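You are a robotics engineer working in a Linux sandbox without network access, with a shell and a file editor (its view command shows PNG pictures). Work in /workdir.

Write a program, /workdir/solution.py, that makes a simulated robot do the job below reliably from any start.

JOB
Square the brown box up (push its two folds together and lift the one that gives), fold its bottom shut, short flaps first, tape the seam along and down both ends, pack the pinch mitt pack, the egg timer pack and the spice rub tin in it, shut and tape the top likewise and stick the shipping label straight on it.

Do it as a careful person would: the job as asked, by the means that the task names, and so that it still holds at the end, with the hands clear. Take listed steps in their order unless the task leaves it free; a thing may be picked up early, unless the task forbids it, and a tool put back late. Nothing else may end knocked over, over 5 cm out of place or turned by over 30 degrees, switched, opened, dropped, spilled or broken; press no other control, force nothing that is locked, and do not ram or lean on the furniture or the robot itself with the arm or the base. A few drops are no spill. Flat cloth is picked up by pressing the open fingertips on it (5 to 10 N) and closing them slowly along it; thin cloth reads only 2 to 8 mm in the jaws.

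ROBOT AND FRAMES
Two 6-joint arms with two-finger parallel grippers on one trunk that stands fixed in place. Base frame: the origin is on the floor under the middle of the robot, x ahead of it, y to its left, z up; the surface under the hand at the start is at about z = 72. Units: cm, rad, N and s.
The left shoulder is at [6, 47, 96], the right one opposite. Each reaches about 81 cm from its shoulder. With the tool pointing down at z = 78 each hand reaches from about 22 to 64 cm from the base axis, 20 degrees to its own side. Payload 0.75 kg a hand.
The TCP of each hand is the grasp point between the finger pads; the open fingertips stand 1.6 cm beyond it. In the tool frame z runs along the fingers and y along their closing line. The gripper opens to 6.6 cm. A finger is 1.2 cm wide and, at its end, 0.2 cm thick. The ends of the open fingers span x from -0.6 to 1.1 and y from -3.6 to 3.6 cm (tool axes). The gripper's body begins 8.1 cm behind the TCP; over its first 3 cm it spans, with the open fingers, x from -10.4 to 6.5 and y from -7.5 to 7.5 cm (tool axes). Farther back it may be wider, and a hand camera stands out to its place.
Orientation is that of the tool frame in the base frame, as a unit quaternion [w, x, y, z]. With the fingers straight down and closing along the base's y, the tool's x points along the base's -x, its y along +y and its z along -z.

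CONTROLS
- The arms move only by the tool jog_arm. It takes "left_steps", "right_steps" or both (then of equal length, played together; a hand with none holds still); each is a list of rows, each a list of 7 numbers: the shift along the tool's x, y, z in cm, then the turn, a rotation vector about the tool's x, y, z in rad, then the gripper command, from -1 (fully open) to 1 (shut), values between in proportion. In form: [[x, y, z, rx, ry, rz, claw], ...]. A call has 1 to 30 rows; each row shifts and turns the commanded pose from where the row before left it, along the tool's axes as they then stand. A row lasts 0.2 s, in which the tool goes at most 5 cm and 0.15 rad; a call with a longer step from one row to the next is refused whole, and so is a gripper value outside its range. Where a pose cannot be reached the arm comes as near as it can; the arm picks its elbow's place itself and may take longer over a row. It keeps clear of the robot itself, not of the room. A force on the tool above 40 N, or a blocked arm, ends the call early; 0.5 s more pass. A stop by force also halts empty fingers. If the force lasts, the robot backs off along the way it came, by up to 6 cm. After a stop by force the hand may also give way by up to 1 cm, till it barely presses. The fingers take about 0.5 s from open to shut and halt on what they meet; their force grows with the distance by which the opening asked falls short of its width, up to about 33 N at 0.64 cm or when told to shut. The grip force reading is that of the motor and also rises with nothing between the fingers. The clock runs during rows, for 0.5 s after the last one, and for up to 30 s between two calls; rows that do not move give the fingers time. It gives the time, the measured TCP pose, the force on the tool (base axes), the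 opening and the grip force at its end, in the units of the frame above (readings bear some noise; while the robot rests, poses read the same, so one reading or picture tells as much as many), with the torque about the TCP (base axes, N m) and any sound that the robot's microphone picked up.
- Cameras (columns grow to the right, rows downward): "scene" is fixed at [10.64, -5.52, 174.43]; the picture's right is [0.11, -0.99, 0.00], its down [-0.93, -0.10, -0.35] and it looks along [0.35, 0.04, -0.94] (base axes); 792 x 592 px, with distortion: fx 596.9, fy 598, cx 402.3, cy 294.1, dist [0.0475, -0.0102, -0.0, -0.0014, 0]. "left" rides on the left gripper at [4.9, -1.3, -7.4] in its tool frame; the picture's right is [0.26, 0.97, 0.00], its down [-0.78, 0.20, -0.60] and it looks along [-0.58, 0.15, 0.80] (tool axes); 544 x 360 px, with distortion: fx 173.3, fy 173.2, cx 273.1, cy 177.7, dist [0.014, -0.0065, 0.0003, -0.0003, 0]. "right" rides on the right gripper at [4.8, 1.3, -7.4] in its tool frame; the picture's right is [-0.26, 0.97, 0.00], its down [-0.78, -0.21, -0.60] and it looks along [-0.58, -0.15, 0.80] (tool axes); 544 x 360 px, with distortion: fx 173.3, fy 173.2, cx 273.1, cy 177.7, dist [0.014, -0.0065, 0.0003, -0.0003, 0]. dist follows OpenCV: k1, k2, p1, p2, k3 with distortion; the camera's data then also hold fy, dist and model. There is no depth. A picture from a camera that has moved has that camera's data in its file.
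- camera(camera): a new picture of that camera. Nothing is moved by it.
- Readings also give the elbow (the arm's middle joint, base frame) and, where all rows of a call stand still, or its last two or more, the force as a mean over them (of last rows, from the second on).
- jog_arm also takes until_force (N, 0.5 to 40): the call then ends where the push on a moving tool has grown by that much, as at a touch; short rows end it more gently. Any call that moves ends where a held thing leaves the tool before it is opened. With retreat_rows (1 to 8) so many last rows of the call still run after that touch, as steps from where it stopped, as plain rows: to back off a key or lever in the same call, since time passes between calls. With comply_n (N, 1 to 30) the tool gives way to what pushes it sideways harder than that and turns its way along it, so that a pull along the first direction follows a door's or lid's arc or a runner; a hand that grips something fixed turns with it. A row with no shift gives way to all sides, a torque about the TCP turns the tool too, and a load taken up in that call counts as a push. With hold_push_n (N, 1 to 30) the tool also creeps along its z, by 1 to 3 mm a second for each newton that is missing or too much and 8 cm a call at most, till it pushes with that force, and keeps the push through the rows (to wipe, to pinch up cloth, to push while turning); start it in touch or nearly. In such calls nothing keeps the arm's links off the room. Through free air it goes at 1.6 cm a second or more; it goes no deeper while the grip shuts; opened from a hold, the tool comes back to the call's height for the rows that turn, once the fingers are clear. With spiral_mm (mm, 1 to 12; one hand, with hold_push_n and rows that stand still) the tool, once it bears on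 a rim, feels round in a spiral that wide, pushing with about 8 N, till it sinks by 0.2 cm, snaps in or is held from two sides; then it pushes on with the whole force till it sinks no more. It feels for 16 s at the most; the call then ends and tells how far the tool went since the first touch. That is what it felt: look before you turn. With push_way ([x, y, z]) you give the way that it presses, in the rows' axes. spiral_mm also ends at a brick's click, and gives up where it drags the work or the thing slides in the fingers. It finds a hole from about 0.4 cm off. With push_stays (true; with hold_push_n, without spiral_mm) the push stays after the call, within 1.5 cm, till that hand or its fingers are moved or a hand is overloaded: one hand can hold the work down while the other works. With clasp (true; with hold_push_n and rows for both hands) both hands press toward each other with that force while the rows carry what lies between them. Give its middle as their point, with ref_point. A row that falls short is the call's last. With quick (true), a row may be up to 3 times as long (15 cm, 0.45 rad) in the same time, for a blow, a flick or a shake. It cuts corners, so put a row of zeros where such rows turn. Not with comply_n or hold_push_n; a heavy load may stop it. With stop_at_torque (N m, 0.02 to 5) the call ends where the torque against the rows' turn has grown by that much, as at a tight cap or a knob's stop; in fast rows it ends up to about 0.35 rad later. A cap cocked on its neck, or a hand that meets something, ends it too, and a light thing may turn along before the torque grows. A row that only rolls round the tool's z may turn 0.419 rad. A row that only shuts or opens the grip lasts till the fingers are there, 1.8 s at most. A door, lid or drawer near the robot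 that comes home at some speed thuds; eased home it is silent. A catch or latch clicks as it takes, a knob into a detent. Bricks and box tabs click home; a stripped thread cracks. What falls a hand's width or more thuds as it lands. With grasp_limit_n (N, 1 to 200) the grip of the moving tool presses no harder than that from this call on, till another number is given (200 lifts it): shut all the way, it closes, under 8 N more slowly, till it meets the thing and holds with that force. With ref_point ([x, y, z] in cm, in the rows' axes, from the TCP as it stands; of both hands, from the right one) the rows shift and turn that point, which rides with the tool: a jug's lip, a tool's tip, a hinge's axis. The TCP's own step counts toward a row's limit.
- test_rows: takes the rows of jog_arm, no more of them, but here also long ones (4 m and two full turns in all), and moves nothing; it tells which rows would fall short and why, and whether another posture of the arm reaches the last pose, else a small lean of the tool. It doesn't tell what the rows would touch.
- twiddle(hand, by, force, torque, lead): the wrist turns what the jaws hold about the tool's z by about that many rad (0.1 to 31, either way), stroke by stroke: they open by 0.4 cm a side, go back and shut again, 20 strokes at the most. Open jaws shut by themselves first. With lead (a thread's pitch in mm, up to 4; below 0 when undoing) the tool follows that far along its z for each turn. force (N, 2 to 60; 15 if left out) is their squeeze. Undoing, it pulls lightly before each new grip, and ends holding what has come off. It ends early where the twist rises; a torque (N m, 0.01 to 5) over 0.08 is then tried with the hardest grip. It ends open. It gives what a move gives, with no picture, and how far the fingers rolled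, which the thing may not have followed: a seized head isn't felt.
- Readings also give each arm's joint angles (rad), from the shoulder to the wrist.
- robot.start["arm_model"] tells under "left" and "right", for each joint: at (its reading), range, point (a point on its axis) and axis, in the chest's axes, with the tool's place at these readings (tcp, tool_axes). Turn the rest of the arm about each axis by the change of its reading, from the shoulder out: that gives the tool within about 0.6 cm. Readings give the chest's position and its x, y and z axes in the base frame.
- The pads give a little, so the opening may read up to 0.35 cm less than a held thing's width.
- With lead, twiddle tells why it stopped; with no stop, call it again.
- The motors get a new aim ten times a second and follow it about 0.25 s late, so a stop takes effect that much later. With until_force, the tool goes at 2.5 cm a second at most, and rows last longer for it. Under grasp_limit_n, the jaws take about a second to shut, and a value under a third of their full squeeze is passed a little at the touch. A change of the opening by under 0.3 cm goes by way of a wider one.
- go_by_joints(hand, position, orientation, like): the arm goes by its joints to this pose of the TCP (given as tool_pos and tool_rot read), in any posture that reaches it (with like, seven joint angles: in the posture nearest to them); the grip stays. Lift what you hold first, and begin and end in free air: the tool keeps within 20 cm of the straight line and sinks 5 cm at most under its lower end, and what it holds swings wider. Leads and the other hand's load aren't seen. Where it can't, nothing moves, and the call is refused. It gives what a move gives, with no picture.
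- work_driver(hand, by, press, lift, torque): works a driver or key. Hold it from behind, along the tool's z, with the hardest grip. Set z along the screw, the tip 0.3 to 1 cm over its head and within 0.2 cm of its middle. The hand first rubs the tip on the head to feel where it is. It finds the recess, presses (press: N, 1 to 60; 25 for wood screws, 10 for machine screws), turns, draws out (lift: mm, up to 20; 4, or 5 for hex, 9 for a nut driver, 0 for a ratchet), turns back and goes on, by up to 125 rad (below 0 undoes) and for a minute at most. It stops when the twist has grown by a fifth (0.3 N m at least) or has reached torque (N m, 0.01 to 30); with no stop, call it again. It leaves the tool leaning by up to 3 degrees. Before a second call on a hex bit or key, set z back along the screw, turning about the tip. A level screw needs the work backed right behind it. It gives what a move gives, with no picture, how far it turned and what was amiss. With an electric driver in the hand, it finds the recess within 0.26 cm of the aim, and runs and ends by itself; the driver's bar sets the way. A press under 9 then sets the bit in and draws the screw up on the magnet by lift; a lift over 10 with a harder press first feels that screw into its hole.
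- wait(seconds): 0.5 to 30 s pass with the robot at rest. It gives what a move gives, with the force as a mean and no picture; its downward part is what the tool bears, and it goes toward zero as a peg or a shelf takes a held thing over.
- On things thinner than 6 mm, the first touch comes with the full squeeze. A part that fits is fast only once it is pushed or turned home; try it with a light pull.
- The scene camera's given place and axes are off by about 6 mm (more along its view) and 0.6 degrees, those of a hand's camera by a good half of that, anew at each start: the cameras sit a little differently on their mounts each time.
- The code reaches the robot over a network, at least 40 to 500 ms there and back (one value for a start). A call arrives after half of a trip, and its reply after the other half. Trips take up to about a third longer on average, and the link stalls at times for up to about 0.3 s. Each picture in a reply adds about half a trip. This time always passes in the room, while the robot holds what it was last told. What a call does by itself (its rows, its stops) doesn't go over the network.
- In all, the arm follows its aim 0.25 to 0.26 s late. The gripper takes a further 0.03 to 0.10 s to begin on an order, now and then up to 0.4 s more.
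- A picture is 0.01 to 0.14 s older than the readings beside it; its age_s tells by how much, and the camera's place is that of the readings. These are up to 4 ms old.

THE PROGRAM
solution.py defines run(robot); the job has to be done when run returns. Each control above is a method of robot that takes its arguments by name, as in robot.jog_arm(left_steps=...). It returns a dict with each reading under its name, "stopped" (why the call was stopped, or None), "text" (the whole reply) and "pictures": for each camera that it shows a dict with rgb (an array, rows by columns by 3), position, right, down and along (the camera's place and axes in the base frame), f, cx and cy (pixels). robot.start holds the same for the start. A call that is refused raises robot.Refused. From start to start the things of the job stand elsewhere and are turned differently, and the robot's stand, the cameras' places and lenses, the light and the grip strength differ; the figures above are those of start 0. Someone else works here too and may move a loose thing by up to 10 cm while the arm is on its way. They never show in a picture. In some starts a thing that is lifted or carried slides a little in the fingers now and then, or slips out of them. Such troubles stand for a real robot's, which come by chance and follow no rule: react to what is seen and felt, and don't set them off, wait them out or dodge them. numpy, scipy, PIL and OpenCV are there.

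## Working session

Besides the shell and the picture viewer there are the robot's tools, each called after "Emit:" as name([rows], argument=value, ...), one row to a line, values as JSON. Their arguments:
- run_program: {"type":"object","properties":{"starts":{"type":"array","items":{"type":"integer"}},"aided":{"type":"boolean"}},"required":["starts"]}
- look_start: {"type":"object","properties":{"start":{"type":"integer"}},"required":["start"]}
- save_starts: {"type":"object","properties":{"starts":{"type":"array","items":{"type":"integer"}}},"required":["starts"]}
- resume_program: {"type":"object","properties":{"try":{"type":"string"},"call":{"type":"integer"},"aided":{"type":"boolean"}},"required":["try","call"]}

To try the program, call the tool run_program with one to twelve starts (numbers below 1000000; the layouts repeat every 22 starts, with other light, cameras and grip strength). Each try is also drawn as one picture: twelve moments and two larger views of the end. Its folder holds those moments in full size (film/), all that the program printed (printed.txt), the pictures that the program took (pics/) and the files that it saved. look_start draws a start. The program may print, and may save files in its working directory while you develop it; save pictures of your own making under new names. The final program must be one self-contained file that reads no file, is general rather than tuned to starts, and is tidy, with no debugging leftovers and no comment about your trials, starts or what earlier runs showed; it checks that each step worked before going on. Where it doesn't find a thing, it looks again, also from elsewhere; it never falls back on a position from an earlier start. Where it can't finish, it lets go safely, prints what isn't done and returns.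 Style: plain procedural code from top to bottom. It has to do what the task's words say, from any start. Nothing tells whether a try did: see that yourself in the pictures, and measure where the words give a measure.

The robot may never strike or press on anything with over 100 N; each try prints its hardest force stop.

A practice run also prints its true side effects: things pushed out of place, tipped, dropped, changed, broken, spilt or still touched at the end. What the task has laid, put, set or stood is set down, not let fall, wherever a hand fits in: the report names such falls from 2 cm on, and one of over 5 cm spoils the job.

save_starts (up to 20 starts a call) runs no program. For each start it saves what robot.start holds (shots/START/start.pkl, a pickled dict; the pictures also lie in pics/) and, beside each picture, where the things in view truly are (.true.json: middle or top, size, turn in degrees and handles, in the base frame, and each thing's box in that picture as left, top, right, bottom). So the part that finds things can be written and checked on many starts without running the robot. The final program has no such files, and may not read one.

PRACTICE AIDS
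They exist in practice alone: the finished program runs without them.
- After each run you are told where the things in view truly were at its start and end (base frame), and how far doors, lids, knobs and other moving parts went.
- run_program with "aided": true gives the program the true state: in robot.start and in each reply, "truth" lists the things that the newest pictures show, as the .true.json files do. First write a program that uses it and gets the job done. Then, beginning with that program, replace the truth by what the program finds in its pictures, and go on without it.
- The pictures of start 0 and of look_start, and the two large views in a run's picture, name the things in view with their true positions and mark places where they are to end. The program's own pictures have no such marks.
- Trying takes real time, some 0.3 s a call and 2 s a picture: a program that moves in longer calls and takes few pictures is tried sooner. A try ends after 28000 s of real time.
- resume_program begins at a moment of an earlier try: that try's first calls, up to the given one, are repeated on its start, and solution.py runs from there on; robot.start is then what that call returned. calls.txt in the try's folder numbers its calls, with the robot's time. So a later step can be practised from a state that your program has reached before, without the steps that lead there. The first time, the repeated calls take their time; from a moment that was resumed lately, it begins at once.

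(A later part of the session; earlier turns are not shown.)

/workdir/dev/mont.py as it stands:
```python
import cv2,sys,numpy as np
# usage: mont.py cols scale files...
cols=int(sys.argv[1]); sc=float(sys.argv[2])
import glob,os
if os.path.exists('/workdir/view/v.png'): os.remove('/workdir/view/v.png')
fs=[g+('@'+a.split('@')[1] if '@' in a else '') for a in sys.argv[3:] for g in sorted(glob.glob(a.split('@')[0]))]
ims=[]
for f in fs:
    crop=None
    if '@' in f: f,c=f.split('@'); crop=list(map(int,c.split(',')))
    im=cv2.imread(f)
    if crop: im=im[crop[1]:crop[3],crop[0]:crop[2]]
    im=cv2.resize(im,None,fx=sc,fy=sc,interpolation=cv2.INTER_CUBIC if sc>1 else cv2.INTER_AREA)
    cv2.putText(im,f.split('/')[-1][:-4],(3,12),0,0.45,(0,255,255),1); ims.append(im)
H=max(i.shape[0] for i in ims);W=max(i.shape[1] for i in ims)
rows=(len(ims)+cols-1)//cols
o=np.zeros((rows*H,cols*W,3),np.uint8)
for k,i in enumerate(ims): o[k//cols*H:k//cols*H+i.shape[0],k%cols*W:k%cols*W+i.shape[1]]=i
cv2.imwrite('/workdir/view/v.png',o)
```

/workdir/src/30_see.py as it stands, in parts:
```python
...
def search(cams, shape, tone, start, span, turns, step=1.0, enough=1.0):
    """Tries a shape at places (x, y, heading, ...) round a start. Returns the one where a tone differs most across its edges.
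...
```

```bash
cd /workdir && dev/L 085 49 15 15 150 | grep -v "choose\|saw\|unmoved"; echo; dev/L 085 64 15 15 150 | grep -v "choose\|saw\|unmoved" | tail -22
```

```text
=== 15 tape the top go 0 call 622 t1344 cpu 53
 place 0.88 [40.5 -14 ] 3.0
gun [634] r tip [35.35 -46.53 72.37] lag [0.1 -0.15 -0.08] [0 -0 -0] F [-4 0 5] gap 2.17
# before handover [640] t1382 | None
both [642] l tip [34.68 -11.62 125.66] lag [-0.02 -0.02 -0.02] [-0 0 0] F [-8 11 -1] gap 2.17
both [642] r tip [35.99 -7.6 119.34] lag [0.1 -0.05 0.4 ] [0 -1 -0] F [-1 -1 -5] gap 2.17
in [644] l tip [34.82 -11.8 125.14] lag [0.12 -0.2 -0.53] [0 1 0] F [-4 5 -0] gap 2.17
in [644] r tip [35.88 -4.36 120.01] lag [0.08 0.14 0.53] [0 -0 -0] F [-3 -1 2] gap 3.57
deep [647] l tip [34.69 0.35 125.76] lag [-0.02 -0.05 0.08] [-0 0 0] F [11 -12 5] gap 4.98
deep [647] r tip [35.99 -4.29 119.46] lag [0.2 0.21 -0.01] [-0 1 0] F [-2 0 -0] gap 1.38
 gun slip [0.73 0.17 0.45] [-0.79 1.18 -0.2 ] 0.58 ERR [0.2 0.83 0.31]
[-15.7 1 17 ] [657] roller a -15.85 z 1.02 y -0.07 F [0 0 1] T 0.18 1.38 [0 0]
 press left 0.64 [-3 11 27]
[-15.7 -4.8 17 ] [667] roller a -15.68 z -5.13 y -0.06 F [4 0 -1] T 0.14 1.38 [0 0]
 call 670 ['heard: rip']
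[-13.6 -4.8 17 6.2] [670] roller a -13.45 z -4.59 y 0.54 F [22 6 -6] T -1.15 1.38 [0 0]
 missing 0.2
 call 671 ['heard: rip, rip']
[-13.6 -0.8 17 6.2 2 ] [671] roller a -12.88 z 0.17 y 0.96 F [8 2 -4] T -0.73 1.38 [0 0]
[-11.5 0.63 17 0.5 ] [672] roller a -11.47 z 1.00 y 0.50 F [16 6 -2] T 0.08 1.33 [0 0]
 stretch far end 3
[-11.5 1.2 17 0.5 -10 ] [673] roller a -11.36 z 0.94 y 0.37 F [-5 -2 5] T -0.29 1.33 [0 0]
 call 674 ['heard: rip, rip, rip']
[-2 1.2 17 0.5 -10 ] [674] roller a -1.72 z 0.93 y 0.26 F [11 4 -0] T -0.20 1.33 [0 -0.26]
 press left 0.66 [-8 8 30]
 call 679 ['heard: rip, rip, rip']
[7 1.2 23 0.5 -10 ] [679] roller a 7.48 z 1.01 y 0.35 F [8 3 0] T -0.32 1.33 [0 -0.26]
 call 680 ['heard: rip']
[11.3 1.2 30 0.5 -7 ] [680] roller a 12.13 z 0.86 y 0.50 F [6 6 -1] T 0.08 1.33 [0 -0.19]
 stretch seam 7
[14 -0.3 50 ] [681] roller a 13.71 z -0.16 y 0.43 F [1 2 5] T 0.36 1.33 [0 -0.19]
[14.4 -0.8 50 ] [682] roller a 14.21 z -0.68 y 0.56 F [2 1 4] T 0.39 1.33 [0 -0.19]
 call 683 ['heard: rip']
[13.6 -0.8 50 -6.2] [683] roller a 12.73 z 0.25 y 0.86 F [-11 -6 4] T 1.11 1.33 [0 -0.19]
 missing 1.5
[13.6 -0.8 50 -6.2] [684] roller a 12.57 z 0.36 y 1.11 F [-14 -5 5] T 1.08 1.36 [-0.59 -0.19]
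 missing 1.7
[13.6 -0.8 50 -6.2] [685] roller a 12.40 z 0.48 y 1.59 F [-15 -5 2] T 1.11 1.38 [-1.25 -0.19]
 missing 1.5
[13.6 -0.8 50 -6.2] [686] roller a 12.25 z 0.58 y 1.94 F [-17 -4 2] T 1.15 1.39 [-1.85 -0.19]
 missing 1.2
TROUBLE 686 Trouble the box slides away from the tape gun [('tape_seam', 2096), ('draw_tape', 2076), ('press_on_wall', 2040)]
 call 688 ['heard: rip']
 call 689 ['heard: snap']
laid [693] r tip [33.67 -47.3 72.3 ] lag [-0.4 -0.49 -0.17] [0 1 -1] F [4 0 -1] gap 1.34
=== 15 tape the top go 1 call 699 t1511 cpu 56
 place 0.88 [40.5 -14 ] 3.0
# clasp 2 [716] t1548 lw:88 | ([45.4, -22.2, 77.2], -175.0, 90)
clasp 2 [716] l tip [47.37 -4.71 79.01] lag [1.4 1.09 0.02] [1 -1 1] F [-16 22 12] gap 6.61
clasp 2 [716] r tip [48.84 -22.96 78.99] lag [1.21 -2.26 0 ] [-1 -1 -2] F [-10 -13 8] gap 6.63
# clasp 3 [718] t1550 lw:88 | ([42.2, -22.3, 77.2], 179.0, 90)
clasp 3 [718] l tip [45.82 -4.81 79 ] lag [2.26 1.53 -0 ] [0 -1 2] F [14 -4 -8] gap 6.54
clasp 3 [718] r tip [45.53 -23.21 78.99] lag [1.21 -1.91 0 ] [-0 -1 -2] F [12 -8 -8] gap 6.58
# clasp 4 [720] t1553 lw:88 | ([41.2, -22.1, 77.2], -179.0, 90)
clasp 4 [720] l tip [43.16 -2.6 78.99] lag [-0.12 -0.23 -0.01] [-0 0 -0] F [12 -10 -10] gap 6.58
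clasp 4 [720] r tip [44.53 -25.33 79.04] lag [0.05 -0.04 0.04] [0 0 0] F [11 2 -10] gap 6.59
gun [740] r tip [34.79 -47.1 72.42] lag [-0.29 0.09 -0.03] [0 0 -0] F [6 -1 -1] gap 2.2
# before handover [749] t1610 lw:88 | ([41.2, -22.1, 77.2], -179.0, 90)
both [751] l tip [34.63 -11.59 125.54] lag [-0.07 0.01 -0.13] [0 0 -0] F [-9 12 -1] gap 2.16
both [751] r tip [35.98 -7.5 118.73] lag [0.09 0.05 -0.2 ] [-0 0 -0] F [-2 -2 -3] gap 2.16
in [753] l tip [34.78 -11.79 125 ] lag [0.08 -0.19 -0.66] [1 1 -0] F [-4 4 0] gap 2.16
in [753] r tip [35.76 -4.17 119.61] lag [-0.03 0.33 0.13] [0 -0 -0] F [-1 -2 2] gap 3.56
deep [756] l tip [34.77 0.28 125.72] lag [0.07 -0.12 0.05] [0 -0 0] F [11 -11 6] gap 4.98
deep [756] r tip [35.87 -4.15 118.92] lag [0.08 0.35 -0.54] [-0 1 -0] F [-2 -2 0] gap 1.31
 gun slip [1.3 -0.19 0.21] [0.21 2.78 0.6 ] 0.61 ERR [0.2 0.63 -0.11]
[-15.7 1 17 ] [767] roller a -15.95 z 1.35 y 0.23 F [0 1 -0] T 0.22 1.31 [0 0]
 press left 0.62 [-5 13 28]
[-15.7 -4.8 17 ] [776] roller a -15.86 z -4.44 y 0.21 F [1 1 -0] T 0.20 1.31 [0 0]
 call 779 ['heard: rip']
[-13.6 -4.8 17 6.2] [779] roller a -13.26 z -5.23 y -0.31 F [24 4 -4] T -1.31 1.41 [0 0]
 missing -0.6
 call 780 ['heard: snap, rip, rip']
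[-13.6 -0.8 17 6.2 2 ] [780] roller a -13.12 z -1.00 y 0.28 F [10 2 -7] T -1.19 1.43 [0 0]
 call 781 ['heard: rip']
[-11.5 1.8 17 0.5] [781] roller a -10.99 z 1.29 y 0.01 F [15 7 -2] T 0.20 1.33 [0 0]
 stretch far end 4
[-11.5 1.2 17 0.5 -10 ] [782] roller a -11.02 z 1.22 y 0.14 F [1 1 13] T -0.03 1.33 [0 0]
 call 783 ['heard: rip, rip, rip']
[-2 1.2 17 0.5 -10 ] [783] roller a -2.11 z 1.25 y 0.02 F [11 3 2] T -0.31 1.33 [0 0.02]
 press left 0.66 [-6 7 27]
 call 787 ['heard: rip, rip, rip']
[7 1.2 23 0.5 -10 ] [787] roller a 7.13 z 1.29 y 0.17 F [8 4 3] T -0.54 1.33 [0 0.02]
 call 788 ['heard: rip']
[11.3 1.2 30 0.5 -7 ] [788] roller a 11.45 z 1.29 y 0.27 F [6 5 -0] T -0.38 1.33 [0 0.09]
 stretch seam 7
[14 -0.3 50 ] [789] roller a 14.17 z -0.49 y 0.31 F [1 1 4] T 0.37 1.33 [0 0.09]
[14.4 -0.8 50 ] [790] roller a 14.68 z -0.91 y 0.30 F [1 1 4] T 0.40 1.33 [0 0.09]
 call 791 ['heard: rip']
[13.6 -0.8 50 -6.2] [791] roller a 12.89 z -0.12 y 0.16 F [-8 -6 0] T 1.11 1.35 [0 0.09]
 missing 1.8
[13.6 -0.8 50 -6.2] [792] roller a 12.54 z -0.25 y 0.27 F [-11 -6 2] T 1.28 1.44 [-0.71 0.09]
 missing 0.8
[13.6 -5.5 50 -6.2 -1 ] [793] roller a 12.37 z -5.33 y -0.26 F [-7 -7 5] T 1.26 1.44 [-0.71 0.09]
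 stretch near end 1
 call 794 ['heard: snap']
[13.6 -5.5 34 -3 ] [794] roller a 12.88 z -5.11 y 0.37 F [-7 -0 -8] T 0.70 1.44 [-0.71 0.09]
[18 5 20] [795] roller a 17.24 z 4.83 y -0.09 F [2 3 -7] T 0.22 1.33 [-0.71 0.09]
# taped [797] t1728 lw:88 | ([41.2, -22.1, 77.2], -179.0, 90)
taped [797] l tip [39.91 0.93 88.66] lag [-0.13 -0.1 0.31] [-0 -0 0] F [13 -12 -6] gap 2.96
taped [797] r tip [19.61 -8.87 108.72] lag [0.17 0.09 -0.18] [-0 0 -1] F [2 3 -6] gap 1.33
laid [800] r tip [33 -46.46 72.19] lag [-0.54 0.16 -0.29] [0 0 -0] F [4 -1 0] gap 1.29
 peek right 807
 peek left 810

[7 1.2 23 0.5 -10 ] [664] roller a 7.47 z 1.19 y -0.14 F [9 4 0] T -0.29 1.33 [0 -0.01]
 call 665 ['heard: rip, rip']
[11.3 1.2 30 0.5 -7 ] [665] roller a 11.53 z 1.15 y -0.07 F [8 5 -0] T -0.29 1.33 [0 -0.01]
 stretch seam 8
[14 -0.3 50 ] [666] roller a 14.05 z -0.22 y -0.01 F [2 2 5] T 0.33 1.33 [0 -0.01]
[14.4 -0.8 50 ] [667] roller a 14.43 z -0.77 y 0.01 F [3 1 5] T 0.33 1.33 [0 -0.01]
 call 668 ['heard: rip']
[13.6 -0.8 50 -6.2] [668] roller a 13.16 z -0.21 y 0.08 F [-11 -4 1] T 1.01 1.39 [0 -0.01]
 missing 1.7
[13.6 -0.8 50 -6.2] [669] roller a 12.72 z -0.40 y 0.08 F [-14 -6 3] T 1.20 1.45 [-0.66 -0.01]
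 missing 0.5
[13.6 -5.5 50 -6.2 -1 ] [670] roller a 12.75 z -5.45 y -0.37 F [-7 -6 8] T 1.30 1.45 [-0.66 -0.01]
 stretch near end 1
 call 671 ['heard: snap']
[13.6 -5.5 34 -3 ] [671] roller a 13.20 z -5.24 y 0.42 F [-10 -3 -8] T 0.76 1.46 [-0.66 -0.01]
[18 5 20] [672] roller a 17.24 z 4.92 y -0.10 F [2 0 -8] T 0.18 1.39 [-0.66 -0.01]
# taped [674] t1462 lw:88 | ([42.0, -23.9, 77.2], -174.0, 90)
taped [674] l tip [38.49 -0.68 88.2 ] lag [0.01 0.01 0.02] [-0 0 0] F [10 -11 -6] gap 2.96
taped [674] r tip [19.23 -12.95 107.77] lag [0.15 -0.03 0.03] [-0 -0 -0] F [3 1 -8] gap 1.39
laid [677] r tip [28.22 -67.29 72.3 ] lag [-0.08 0.09 -0.15] [0 0 -0] F [6 -6 -7] gap 1.32
 peek right 684
 peek left 687
```

```bash
cd /workdir && cat > dev/near.py <<'E'
import re,glob,sys
for d in sorted(f for r in sys.argv[1:] for f in glob.glob('runs/%s_start*/log.txt'%r)):
    t=open(d).read()
    for blk in re.split(r'(?m)^=== ',t):
        if 'stretch seam' not in blk: continue
        head=blk.split('\n')[0].split()
        slip=re.search(r'gun slip \[(.*?)\] \[(.*?)\].*ERR (.*)',blk)
        part=blk.split('stretch seam')[1].split('# taped')[0]
        out=[]
        for l in part.split('\n')[1:]:
            m=re.search(r'^\[\s*(\S+)\s+(\S+)\s+(\S+).*roller a (\S+) z (\S+) y (\S+) F \[(.*?)\] T (\S+) (\S+)',l)
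            if m and m[1] not in ('14.','18.') and not m[3].startswith('34'): out.append('a%.1f z%.1f y%.1f T%s g%s|'%(float(m[4]),float(m[5]),float(m[6]),m[8],m[9][1:]))
            elif 'heard' in l: out.append('R'*l.count('rip')+'S'*l.count('snap'))
            elif 'TROUBLE' in l: out.append('TROUBLE'); break
        print(d.split('/')[1].replace('_start',':'),head[0],' '.join(out),'ERR',re.sub(r'\s+',' ',slip[3]) if slip else '')
E
python3 dev/near.py 084 085
```

```text
084:110 6 a14.2 z-0.9 y0.3 T0.34 g.41| R a12.9 z-0.5 y0.1 T1.15 g.59| R a12.6 z-5.2 y-0.0 T0.97 g.67| S ERR [ 0.06 -0.59 -0. ]
084:110 15 a14.3 z-1.0 y0.1 T0.29 g.46| R a12.7 z-0.8 y-0.0 T1.05 g.73| RRS a12.6 z-5.4 y-0.1 T1.00 g.73| S ERR [-0.15 -0.5 0.02]
084:111 6 a14.2 z-0.6 y0.1 T0.31 g.26| R a12.8 z0.1 y0.2 T1.22 g.27| R a12.8 z-4.9 y0.1 T1.02 g.27| S ERR [0.11 0.16 0.11]
084:112 6 a14.4 z-1.4 y-0.1 T0.31 g.35| R a12.4 z-0.4 y-0.0 T0.99 g.36| a12.3 z-0.8 y0.1 T1.15 g.38| R a12.4 z-5.8 y-0.1 T1.14 g.38| S ERR [ 0.33 -0.23 -0.29]
084:112 15 a14.2 z-1.8 y0.1 T0.33 g.3| R a12.0 z-0.8 y-0.2 T0.87 g.3| a11.9 z-1.1 y0.2 T1.17 g.31| RRS a11.9 z-6.3 y-0.2 T1.19 g.31| S ERR [ 0.85 -0.03 -0.02]
084:114 6 a14.5 z-0.8 y0.1 T0.32 g.33| R a13.1 z-0.3 y0.1 T1.14 g.35| R a13.1 z-5.3 y0.0 T1.12 g.35| S ERR [ 0.21 0.46 -0.1 ]
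084:31 6 a14.4 z-0.9 y0.2 T0.28 g.43| R a12.7 z0.0 y0.3 T1.07 g.46| R a12.7 z-5.1 y0.0 T1.01 g.45| S ERR [0.35 0.37 0.76]
084:36 6 a14.2 z-0.5 y0.1 T0.31 g.3| R a13.3 z-0.3 y0.2 T1.13 g.29| R a13.4 z-5.4 y-0.1 T1.20 g.29| S ERR [-0.03 -0.06 -1.21]
084:36 6 a14.2 z-0.3 y0.2 T0.29 g.31| R a13.3 z-0.1 y0.3 T1.29 g.33| R a13.4 z-5.1 y0.1 T1.15 g.33| S ERR [-0. 0.16 -1.23]
084:36 15 a14.4 z-0.7 y-0.1 T0.35 g.33| R a13.3 z-0.2 y0.0 T1.24 g.34| RRS a13.4 z-5.5 y-0.3 T1.31 g.34| S ERR [-0.01 0.13 -1.24]
084:40 6 a14.5 z-1.4 y0.2 T0.34 g.35| R a12.9 z-0.6 y0.2 T1.23 g.37| R a12.9 z-5.7 y-0.0 T1.09 g.38| S ERR [ 0.28 -0.05 0.39]
084:40 15 a14.5 z-1.5 y0.1 T0.35 g.32| R a12.9 z-0.7 y0.3 T1.19 g.32| RRS a12.8 z-5.8 y0.1 T1.21 g.32| S ERR [ 0.33 -0.11 0.29]
084:42 6 a14.5 z-0.6 y0.1 T0.25 g.44| R a13.7 z-0.5 y0.2 T1.27 g.47| R a13.7 z-5.5 y0.1 T1.20 g.48| S ERR [-0.18 -0.03 -0.37]
084:42 6 a14.4 z-0.5 y0.3 T0.32 g.39| R a13.6 z-0.4 y0.4 T1.35 g.4| R a13.6 z-5.2 y0.3 T1.13 g.4| S ERR [-0.22 0.17 -0.28]
085:45 6 a14.4 z-0.5 y0.5 T0.29 g.35| R a13.1 z0.1 y0.6 T1.23 g.36| R a13.1 z-5.1 y0.3 T1.14 g.36| S ERR [-0.02 0.78 0.18]
085:45 15 a14.4 z-0.7 y0.2 T0.35 g.38| R a13.2 z-0.1 y0.4 T1.24 g.39| RRS a13.2 z-5.3 y0.0 T1.26 g.4| S ERR [0.11 0.8 0.29]
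085:48 6 a14.4 z-0.6 y0.1 T0.34 g.38| R a13.5 z-0.4 y0.2 T1.32 g.37| R a13.4 z-5.2 y0.2 T1.17 g.37| S ERR [-0.35 0.13 0.66]
085:48 15 a14.3 z-1.3 y0.2 T0.38 g.36| R a12.9 z-0.5 y0.3 T1.17 g.36| RRS a12.8 z-5.6 y-0.2 T1.19 g.36| S ERR [0.11 0.33 0.68]
085:49 6 a14.6 z-0.5 y0.1 T0.31 g.43| R a13.1 z0.1 y-0.0 T1.23 g.5| R a13.0 z-4.7 y-0.3 T0.99 g.5| S ERR [0.05 0.71 0.12]
085:49 15 a14.2 z-0.7 y0.6 T0.39 g.33| R a12.7 z0.2 y0.9 T1.11 g.33| a12.6 z0.4 y1.1 T1.08 g.36| a12.4 z0.5 y1.6 T1.11 g.38| a12.2 z0.6 y1.9 T1.15 g.39| TROUBLE ERR [0.2 0.83 0.31]
085:49 15 a14.7 z-0.9 y0.3 T0.40 g.33| R a12.9 z-0.1 y0.2 T1.11 g.35| a12.5 z-0.2 y0.3 T1.28 g.44| a12.4 z-5.3 y-0.3 T1.26 g.44| S ERR [ 0.2 0.63 -0.11]
085:52 6 a14.2 z-1.0 y-0.1 T0.32 g.32| R a12.8 z-0.2 y0.0 T1.20 g.37| R a12.8 z-5.2 y-0.2 T0.95 g.37| S ERR [ 0.41 0.25 -0.35]
085:52 15 a14.2 z-1.6 y-0.2 T0.37 g.28| R a12.8 z-0.8 y0.1 T1.22 g.29| RRS a12.7 z-5.9 y-0.4 T1.21 g.29| S ERR [ 0.34 0.08 -0.41]
085:53 6 a14.6 z-0.9 y0.0 T0.28 g.39| R a13.1 z-0.0 y0.2 T1.09 g.4| R a13.3 z-5.5 y0.1 T1.04 g.4| S ERR [ 0.12 -0.18 0.17]
085:53 15 a14.3 z-0.6 y0.2 T0.35 g.41| R a13.6 z-0.3 y0.5 T1.28 g.47| RRS a13.5 z-5.3 y0.2 T1.28 g.48| S ERR [-0.13 -0.22 0.17]
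085:55 6 a14.5 z-0.9 y0.2 T0.29 g.24| R a12.7 z-0.1 y0.1 T0.98 g.25| a12.4 z-0.3 y0.2 T1.14 g.27| R a12.4 z-5.3 y0.1 T1.08 g.27| S ERR [ 0.61 0.45 -0.24]
085:55 15 a14.2 z-1.6 y0.3 T0.37 g.29| R a13.0 z-0.9 y0.3 T1.15 g.3| a12.8 z-0.9 y0.5 T1.27 g.37| RRS a12.8 z-6.2 y0.2 T1.30 g.37| S ERR [ 0.25 0.22 -0.11]
085:59 6 a14.4 z-1.2 y0.1 T0.29 g.35| R a12.8 z-0.6 y0.1 T0.91 g.36| a12.5 z-0.9 y0.3 T1.22 g.41| R a12.5 z-5.9 y0.1 T1.15 g.41| S ERR [ 0.33 -0.33 0.12]
085:59 15 a14.4 z-1.1 y0.4 T0.33 g.3| R a13.3 z-0.8 y0.4 T1.22 g.4| RRS a13.2 z-5.9 y-0.1 T1.17 g.4| S ERR [-0.15 -0.5 -0. ]
085:63 6 a14.2 z-1.2 y0.2 T0.35 g.36| R a12.8 z-0.5 y0.2 T1.13 g.39| a12.6 z-0.6 y0.3 T1.30 g.44| R a12.6 z-5.7 y0.0 T1.20 g.44| S ERR [0.38 0.05 0.26]
085:63 15 a14.4 z-1.3 y0.2 T0.35 g.34| R a13.3 z-0.7 y0.3 T1.19 g.37| RRS a13.2 z-5.9 y-0.0 T1.24 g.39| S ERR [0.08 0.03 0.26]
085:64 6 a14.4 z-0.9 y0.3 T0.28 g.33| R a12.9 z-0.3 y0.3 T1.07 g.36| R a12.9 z-5.3 y0.2 T1.00 g.37| S ERR [-0.03 0.35 -0.67]
085:64 15 a14.4 z-0.8 y0.0 T0.33 g.33| R a13.2 z-0.2 y0.1 T1.01 g.39| a12.7 z-0.4 y0.1 T1.20 g.45| a12.8 z-5.5 y-0.4 T1.30 g.45| S ERR [-0.12 0.31 -0.55]
085:65 6 a14.7 z-0.7 y0.4 T0.30 g.31| R a13.1 z0.1 y0.2 T1.05 g.32| a13.0 z0.0 y0.4 T1.30 g.33| R a13.0 z-5.2 y0.2 T1.23 g.33| S ERR [-0.07 0.28 0.55]
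085:65 15 a14.7 z-0.4 y0.1 T0.37 g.3| a13.8 z-0.1 y0.5 T1.36 g.3| a13.8 z-5.2 y0.1 T1.32 g.3| ERR [-0.26 0.35 0.61]
085:65 15 a12.7 z1.0 y0.6 T-0.67 g.3| a15.0 z-0.7 y0.1 T0.30 g.29| R a14.0 z-0.6 y0.1 T1.24 g.34| RRS a13.9 z-5.5 y-0.2 T1.16 g.34| S ERR [-0.21 0.31 0.51]
```

```bash
cd /workdir/runs && ls 085_start49/*_left.png | tail -8; ls 085_start49/*_right.png | tail -5; ls 085_start64/*_left.png | tail -8; python3 ../dev/mont.py 3 1.1 085_start49/0810_left.png 085_start49/081[1-9]_left.png 085_start49/081[1-9]_right.png 085_start64/0687_left.png 085_start64/06[9][0-9]_left.png 085_start64/069[0-9]_right.png
```

```text
085_start49/0762_left.png
085_start49/0766_left.png
085_start49/0771_left.png
085_start49/0810_left.png
085_start49/0813_left.png
085_start49/0820_left.png
085_start49/0824_left.png
085_start49/0834_left.png
085_start49/0807_right.png
085_start49/0816_right.png
085_start49/0831_right.png
085_start49/0835_right.png
085_start49/0856_right.png
085_start64/0644_left.png
085_start64/0646_left.png
085_start64/0651_left.png
085_start64/0687_left.png
085_start64/0690_left.png
085_start64/0697_left.png
085_start64/0701_left.png
085_start64/0711_left.png
```

View /workdir/view/v.png

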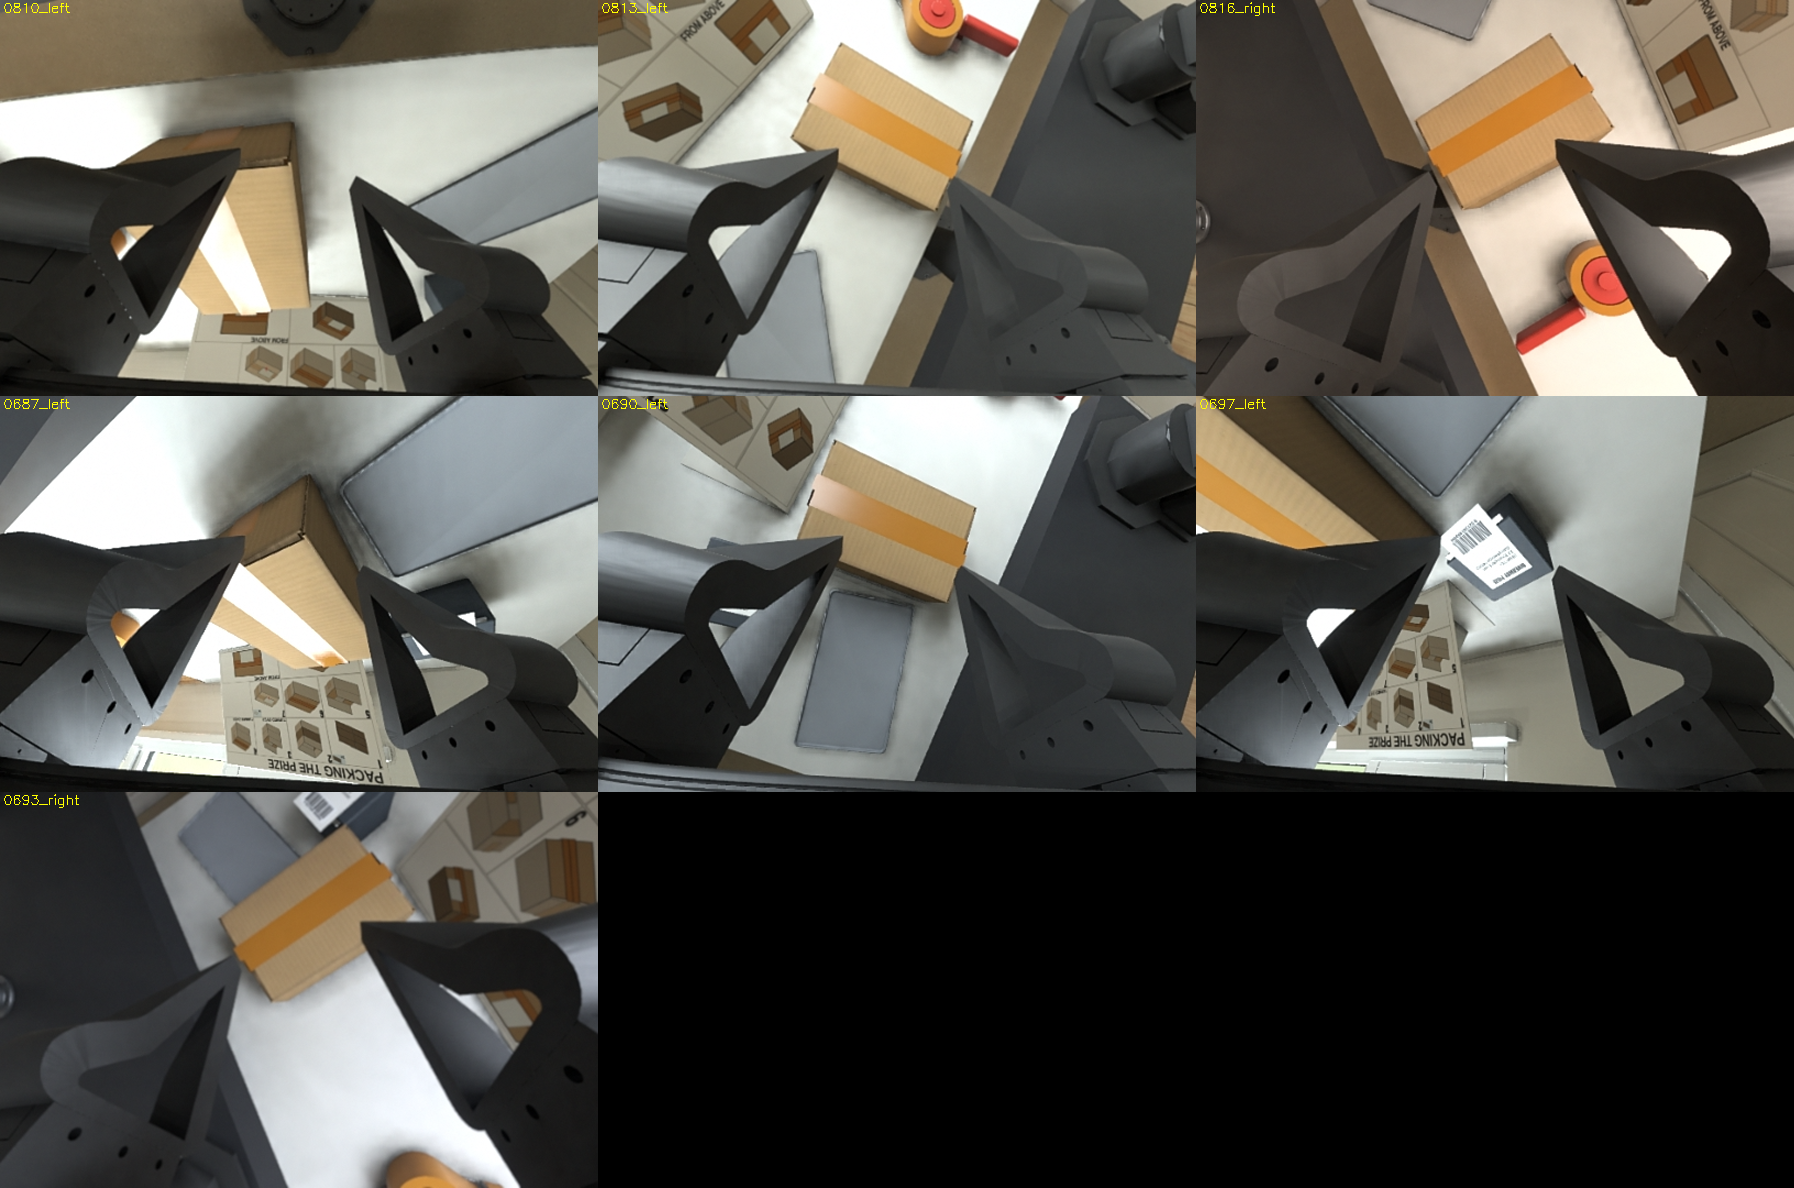

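```bash
cd /workdir && cat > dev/near.py <<'E'
import re,glob,sys,pickle,numpy as np
def nums(s): return np.array([float(x) for x in re.findall(r'-?\d+\.?\d*',s)])
for d in sorted(f for r in sys.argv[1:] for f in glob.glob('runs/%s_start*/log.txt'%r)):
    t=open(d).read()
    for blk in re.split(r'(?m)^=== ',t):
        if 'stretch seam' not in blk or '# taped' not in blk: continue
        head=blk.split('\n')[0].split()
        err=nums(re.search(r'gun slip .*ERR (.*)',blk)[1]); 
        n=int(re.search(r'# taped \[(\d+)\]',blk)[1])
        pic,T,rd,e,S=pickle.load(open(d[:-7]+'%04d_scene.pkl'%n,'rb'))
        b=S['box']; al=np.array([np.cos(b[2]),np.sin(b[2])]); ac=np.array([-al[1],al[0]])
        w=T.get('brown box')
        if not w or len(err)<3: continue
        yaw=np.radians((w['yaw']+90)%180-90); c=np.array(w['centre'][:2]); a2=np.array([np.cos(yaw),np.sin(yaw)]); c2=np.array([-a2[1],a2[0]])
        c=c+c2*8.2*np.sign((b[:2]-c)@c2)
        for nm in ('left wall','right wall'):
            x=T.get('brown box '+nm)
            if x and (np.array(x['centre'][:2])-b[:2])@al<0: near=np.array(x['centre'][:2]); break
        else: near=c-a2*12.2
        lat=(near-b[:2])@ac; slid=12.2+(near-b[:2])@al
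        far=blk.split('stretch far')[0].split('press left')[-1]
        fo=[]
        for l in far.split('\n'):
            m=re.search(r'^\[-13.6.*roller a (\S+) z (\S+) y (\S+) F \[(.*?)\] T (\S+) (\S+)',l)
            if m: fo.append('z%.1f y%.1f'%(float(m[2]),float(m[3])+err[2]))
            elif 'heard' in l: fo.append(''.join(x[0].upper() for x in re.findall('rip|snap',l)))
        part=blk.split('stretch seam')[1].split('# taped')[0]
        out=[]
        for l in part.split('\n')[1:]:
            m=re.search(r'^\[13.6\s+(\S+)\s+(\S+).*roller a (\S+) z (\S+) y (\S+) F \[(.*?)\] T (\S+) (\S+)',l)
            if m and not m[2].startswith('34'): out.append('z%.1f y%.1f'%(float(m[4]),float(m[5])+err[2]-lat))
            elif 'heard' in l: out.append(''.join(x[0].upper() for x in re.findall('rip|snap',l)))
        print(d.split('/')[1].replace('_start',':'),head[0],'FAR',' '.join(fo),'| NEAR',' '.join(out),'| lat %.1f slid %.1f turn %.1f'%(lat,slid,np.degrees(yaw-b[2])),'eu %.1f'%err[0])
E
python3 dev/near.py 084 085
```

```text
084:110 6 FAR z-5.0 y0.1 R z-0.6 y0.6 R | NEAR R z-0.5 y0.4 R z-5.2 y0.4 S | lat -0.4 slid 0.4 turn 0.4 eu 0.1
084:110 15 FAR z-5.1 y0.1 z-5.1 y0.0 z-5.1 y-0.1 R z-0.7 y0.6 R | NEAR R z-0.8 y-0.0 RSR z-5.4 y-0.1 S | lat 0.0 slid 0.5 turn 0.3 eu -0.1
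084:111 6 FAR z-5.0 y0.0 RR z-0.9 y0.3 R | NEAR R z0.1 y0.6 R z-4.9 y0.5 S | lat -0.3 slid 0.2 turn -0.5 eu 0.1
084:112 6 FAR R z-5.4 y-0.6 R z-1.0 y-0.0 R | NEAR R z-0.4 y0.9 z-0.8 y1.0 R z-5.8 y0.8 S | lat -1.2 slid 0.5 turn 1.2 eu 0.3
084:112 15 FAR R z-4.8 y0.1 RR z-0.2 y1.7 | NEAR R z-0.8 y0.1 z-1.1 y0.4 RSR z-6.3 y0.0 S | lat -0.3 slid 0.5 turn -0.0 eu 0.8
084:114 6 FAR z-5.4 y-0.5 RR z-1.2 y0.2 R | NEAR R z-0.3 y0.1 R z-5.3 y-0.0 S | lat -0.1 slid -0.5 turn 1.6 eu 0.2
084:31 6 FAR z-5.1 y0.5 R z-0.6 y1.0 R | NEAR R z0.0 y1.0 R z-5.1 y0.7 S | lat 0.1 slid -0.2 turn 0.9 eu 0.3
084:36 6 FAR z-5.3 y-1.5 R z-1.1 y-1.0 | NEAR R z-0.3 y0.7 R z-5.4 y0.5 S | lat -1.8 slid 0.0 turn -0.8 eu -0.0
084:36 6 FAR z-5.2 y-1.3 RR z-0.9 y-1.0 R | NEAR R z-0.1 y1.2 R z-5.1 y1.0 S | lat -2.1 slid -0.1 turn -0.2 eu -0.0
084:36 15 FAR R z-4.8 y-1.1 R z-0.5 y-0.9 R | NEAR R z-0.2 y-0.4 RSR z-5.5 y-0.8 S | lat -0.8 slid -0.0 turn -0.8 eu -0.0
084:40 6 FAR z-5.5 y0.3 RR z-0.8 y0.8 R | NEAR R z-0.6 y0.4 R z-5.7 y0.1 S | lat 0.3 slid 0.1 turn 1.6 eu 0.3
084:40 15 FAR R z-5.3 y0.2 R z-1.1 y0.6 R | NEAR R z-0.7 y0.4 RSR z-5.8 y0.2 S | lat 0.2 slid 0.1 turn -0.1 eu 0.3
084:42 6 FAR z-5.0 y-0.1 R z-1.1 y0.0 | NEAR R z-0.5 y0.0 R z-5.5 y-0.0 S | lat -0.2 slid -0.3 turn 0.9 eu -0.2
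084:42 6 FAR z-5.3 y-0.6 R z-1.1 y-0.0 | NEAR R z-0.4 y0.9 R z-5.2 y0.9 S | lat -0.8 slid 0.3 turn -0.3 eu -0.2
085:45 6 FAR z-5.3 y-0.2 RR z-0.8 y0.2 R | NEAR R z0.1 y1.6 R z-5.1 y1.3 S | lat -0.8 slid -0.5 turn 0.5 eu -0.0
085:45 15 FAR R z-4.9 y0.3 R z-0.8 y0.7 R | NEAR R z-0.1 y0.6 RSR z-5.3 y0.3 S | lat 0.1 slid -0.5 turn -0.2 eu 0.1
085:48 6 FAR z-5.4 y0.3 RR z-1.0 y1.0 | NEAR R z-0.4 y0.2 R z-5.2 y0.2 S | lat 0.7 slid 0.0 turn 1.1 eu -0.3
085:48 15 FAR z-4.8 y0.5 RR z-0.3 y1.1 R | NEAR R z-0.5 y0.3 RSR z-5.6 y-0.1 S | lat 0.6 slid 0.0 turn 0.0 eu 0.1
085:49 6 FAR z-5.4 y-0.3 RR z-1.0 y0.3 R | NEAR R z0.1 y0.6 R z-4.7 y0.4 S | lat -0.5 slid -0.4 turn 1.2 eu 0.1
085:49 15 FAR R z-5.2 y-0.4 SRR z-1.0 y0.2 R | NEAR R z-0.1 y-0.1 z-0.2 y0.1 z-5.3 y-0.5 S | lat 0.1 slid -0.3 turn 0.6 eu 0.2
085:52 6 FAR z-5.2 y-0.8 RR z-0.8 y-0.2 R | NEAR R z-0.2 y1.0 R z-5.2 y0.7 S | lat -1.3 slid -0.1 turn 1.3 eu 0.4
085:52 15 FAR R z-4.9 y-0.6 RR z-0.1 y0.2 | NEAR R z-0.8 y0.1 RSR z-5.9 y-0.3 S | lat -0.5 slid 0.1 turn 0.3 eu 0.3
085:53 6 FAR z-5.3 y-0.1 RR z-1.0 y0.4 R | NEAR R z-0.0 y0.8 R z-5.5 y0.7 S | lat -0.5 slid 0.5 turn 0.5 eu 0.1
085:53 15 FAR z-5.2 y0.1 RR z-1.0 y0.5 | NEAR R z-0.3 y0.7 RSR z-5.3 y0.4 S | lat 0.0 slid 0.5 turn -0.1 eu -0.1
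085:55 6 FAR z-5.2 y-0.6 RR z-1.0 y-0.1 R | NEAR R z-0.1 y1.0 z-0.3 y1.1 R z-5.3 y1.1 S | lat -1.2 slid -0.1 turn 0.9 eu 0.6
085:55 15 FAR R z-5.0 y0.3 RR z-0.3 y0.8 | NEAR R z-0.9 y0.3 z-0.9 y0.5 RSR z-6.2 y0.2 S | lat -0.1 slid -0.0 turn -0.1 eu 0.2
085:59 6 FAR z-5.2 y-0.1 R z-0.9 y0.4 R | NEAR R z-0.6 y1.1 z-0.9 y1.3 R z-5.9 y1.1 S | lat -0.9 slid 0.3 turn 0.9 eu 0.3
085:59 15 FAR R z-5.2 y0.4 R z-0.9 y0.9 | NEAR R z-0.8 y0.2 RSR z-5.9 y-0.2 S | lat 0.1 slid 0.3 turn -0.3 eu -0.1
085:63 6 FAR z-4.9 y0.2 RR z0.0 y1.1 | NEAR R z-0.5 y1.1 z-0.6 y1.2 R z-5.7 y1.0 S | lat -0.7 slid 0.2 turn 1.5 eu 0.4
085:63 15 FAR z-5.2 y0.3 RR z-1.0 y0.7 | NEAR R z-0.7 y0.5 RSR z-5.9 y0.2 S | lat 0.0 slid 0.2 turn 0.2 eu 0.1
085:64 6 FAR z-5.4 y-1.1 R z-1.1 y-0.6 R | NEAR R z-0.3 y-0.5 R z-5.3 y-0.5 S | lat 0.1 slid -0.1 turn 0.4 eu -0.0
085:64 15 FAR R z-5.1 y-0.5 R z-0.9 y-0.1 R | NEAR R z-0.2 y-0.4 z-0.4 y-0.4 z-5.5 y-0.9 S | lat -0.0 slid -0.1 turn 0.0 eu -0.1
085:65 6 FAR z-5.2 y0.5 RR z-0.9 y0.8 R | NEAR R z0.1 y0.0 z0.0 y0.2 R z-5.2 y-0.0 S | lat 0.8 slid -0.2 turn 0.9 eu -0.1
085:65 15 FAR z-5.1 y0.7 RSR z-0.9 y1.1 | NEAR z-0.1 y0.5 z-5.2 y0.2 | lat 0.5 slid -0.0 turn 0.7 eu -0.3
085:65 15 FAR z-5.0 y0.5 R z-1.1 y1.0 | NEAR R z-0.6 y0.2 RSR z-5.5 y-0.1 S | lat 0.4 slid -0.7 turn -2.2 eu -0.2
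```

```bash
cd /workdir && dev/L 085 65 15 15 150 | grep -v "choose\|unmoved\|^both\|^in \|^deep" | head -75
```

```text
=== 15 tape the top go 0 call 622 t1512 cpu 52
 place 0.88 [40.5 -14 ] 3.0
 saw [624] gun [40.1 -59.32 -4.42] ERR [0.1 -0.62 0.58] [0.96 1 ] 
 saw [627] gun [40.86 -59.46 -4.57] ERR [0.86 -0.76 0.43] [0.91 0.97] 
gun [632] r tip [35.21 -60.41 72.41] lag [-0.05 0.11 -0.04] [0 0 -0] F [-4 2 4] gap 2.01
# before handover [640] t1555 | ([41.1, -22.3, 77.2], -178.0, 90)
 gun slip [-0.63 0.71 0.28] [0.24 5.51 -0.6 ] 0.54 ERR [-0.26 0.35 0.61]
[-15.7 1 17 ] [657] roller a -15.59 z 1.34 y 0.16 F [-1 0 -0] T 0.14 1.36 [0 0]
 press left 0.36 [-1 5 26]
[-15.7 -4.8 17 ] [667] roller a -15.82 z -4.45 y 0.15 F [0 -0 1] T 0.16 1.36 [0 0]
[-13.6 -4.8 17 6.2] [669] roller a -13.24 z -5.12 y 0.10 F [25 7 -7] T -1.11 1.36 [0 0]
 missing -0.3
 call 670 ['heard: rip, snap, rip']
[-13.6 -0.8 17 6.2 2 ] [670] roller a -13.16 z -0.90 y 0.48 F [10 0 -7] T -1.04 1.35 [0 0]
[-11.5 1.7 17 0.5] [671] roller a -11.35 z 1.78 y 0.34 F [16 6 -1] T 0.03 1.31 [0 0]
 stretch far end 2
[-11.5 1.2 17 0.5 -10 ] [672] roller a -12.04 z 1.39 y 0.59 F [5 4 9] T -0.66 1.31 [0 0]
 call 673 ['heard: snap']
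[-2 1.2 17 0.5 -10 ] [673] roller a -2.44 z 1.83 y 0.21 F [10 3 4] T -0.40 1.3 [0 0.19]
 press left 0.43 [-9 12 30]
[7 1.2 23 0.5 -10 ] [676] roller a 6.75 z 1.77 y 0.18 F [8 4 2] T -0.54 1.3 [0 0.19]
[11.3 1.2 30 0.5 -7 ] [677] roller a 11.44 z 1.71 y 0.34 F [8 5 1] T -0.37 1.3 [0 0.57]
 stretch seam 0
[14 -0.3 50 ] [678] roller a 14.31 z 0.12 y 0.20 F [1 1 4] T 0.33 1.3 [0 0.57]
[14.4 -0.8 50 ] [679] roller a 14.65 z -0.43 y 0.14 F [2 1 4] T 0.37 1.3 [0 0.57]
[13.6 -0.8 50 -6.2] [680] roller a 13.75 z -0.10 y 0.45 F [-12 -6 1] T 1.36 1.3 [0 0.57]
 missing -0.5
[13.6 -5.5 50 -6.2 -1 ] [681] roller a 13.76 z -5.17 y 0.11 F [-7 -5 5] T 1.32 1.3 [0 0.57]
 stretch near end 0
[13.6 -5.5 34 -3 ] [682] roller a 13.86 z -5.07 y 0.53 F [-8 -1 -8] T 0.81 1.32 [0 0.57]
[18 5 20] [683] roller a 18.20 z 5.23 y 0.13 F [2 2 -6] T 0.19 1.32 [0 0.57]
# taped [685] t1665 lw:88 | ([41.3, -21.9, 77.2], -177.0, 90)
taped [685] l tip [39.24 0.61 88.62] lag [0.18 -0.07 0.19] [-0 -0 -0] F [10 -10 -5] gap 2.97
taped [685] r tip [18.42 -8.93 107.24] lag [-0.22 0.18 -0.25] [0 -0 -0] F [2 2 -7] gap 1.32
laid [688] r tip [35.12 -60.42 72.3 ] lag [-0.36 0.3 -0.21] [0 -0 0] F [4 -3 -3] gap 1.31
 saw [693] gun [40.77 -59.17 -2.61] ERR [0.17 -0.67 0.39] [0.91 1 ] 
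 peek right 695
 peek left 698
 saw [705] box [40.77 -14.15 3.23] [-2 88 83 56 49] ERR [0.22 -0.4 0.17] [0.66 0.78] lw:88
TROUBLE 705 Trouble the tape has not stuck all the way [('tape_seam', 2104)]
=== 15 tape the top go 1 call 712 t1747 cpu 55
 saw [718] box [40.68 -14.08 3.16] [-3 81 79 57 49] ERR [0.18 -0.33 -2.44] [0.77 0.63]
 place 0.88 [40.5 -14 ] 3.0
 saw [720] gun [40.8 -59.15 -2.64] ERR [0.2 -0.65 0.36] [0.95 1 ] 
 saw [723] gun [41.59 -59.28 -2.87] ERR [0.99 -0.78 0.13] [0.91 0.97] 
gun [728] r tip [36.19 -60.43 72.46] lag [0.16 0.08 0.01] [-0 -0 -0] F [-5 2 5] gap 2.01
# before handover [736] t1805 | ([41.3, -21.9, 77.2], -177.0, 90)
 gun slip [-0.42 0.68 0.2 ] [0.91 5.19 -0.87] 0.55 ERR [-0.21 0.31 0.51]
[-15.7 1 17 ] [753] roller a -15.57 z 1.40 y -0.02 F [2 1 1] T 0.16 1.39 [0 0]
 press left 0.35 [-4 16 26]
[-15.7 -4.8 17 ] [764] roller a -15.86 z -4.28 y 0.09 F [0 0 0] T 0.13 1.39 [0 0]
[-13.6 -4.8 17 6.2] [766] roller a -13.06 z -5.05 y -0.05 F [25 8 -7] T -1.10 1.36 [0 0]
 missing -0.2
 call 767 ['heard: rip']
[-13.6 -0.8 17 6.2 2 ] [767] roller a -12.99 z -1.05 y 0.45 F [8 2 -7] T -0.92 1.36 [0 0]
[-11.5 1.85 17 0.5 ] [768] roller a -11.15 z 1.51 y 0.24 F [17 7 -2] T 0.12 1.34 [0 0]
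 stretch far end 1
 call 769 ['heard: rip']
[-11.5 1.2 17 0.5 -10 ] [769] roller a -12.76 z 0.59 y -0.18 F [0 2 7] T -0.71 1.34 [0 0]
 call 770 ['heard: rip, rip']
[-2 1.2 17 0.5 -10 ] [770] roller a -3.24 z 1.35 y 0.18 F [10 3 6] T -0.55 1.31 [0 -0.61]
 press left 0.44 [-7 10 28]
 call 774 ['heard: rip, rip, rip']
[7 1.2 23 0.5 -10 ] [774] roller a 6.02 z 1.26 y 0.09 F [7 4 8] T -0.75 1.31 [0 -0.61]
 call 775 ['heard: rip, rip']
[11.3 1.2 30 0.5 -7 ] [775] roller a 11.29 z 1.24 y 0.04 F [8 5 -0] T -0.37 1.31 [0 -0.01]
 stretch seam 8
[14 -0.3 50 ] [776] roller a 12.62 z 1.01 y 0.50 F [2 1 5] T -0.49 1.3 [0 -0.01]
[14.4 -0.8 50 ] [777] roller a 12.68 z 1.01 y 0.55 F [3 2 7] T -0.67 1.3 [0 -0.01]
[14.4 -0.8 50 ] [778] roller a 14.98 z -0.65 y 0.08 F [3 5 -2] T 0.30 1.29 [0.7 -0.01]
 call 779 ['heard: rip']
[13.6 -0.8 50 -6.2] [779] roller a 13.97 z -0.63 y 0.10 F [-10 -6 1] T 1.24 1.34 [0.7 -0.01]
 missing -0.1
 call 780 ['heard: rip, snap, rip']
[13.6 -5.5 50 -6.2 -1 ] [780] roller a 13.92 z -5.49 y -0.18 F [-7 -5 6] T 1.16 1.34 [0.7 -0.01]
```

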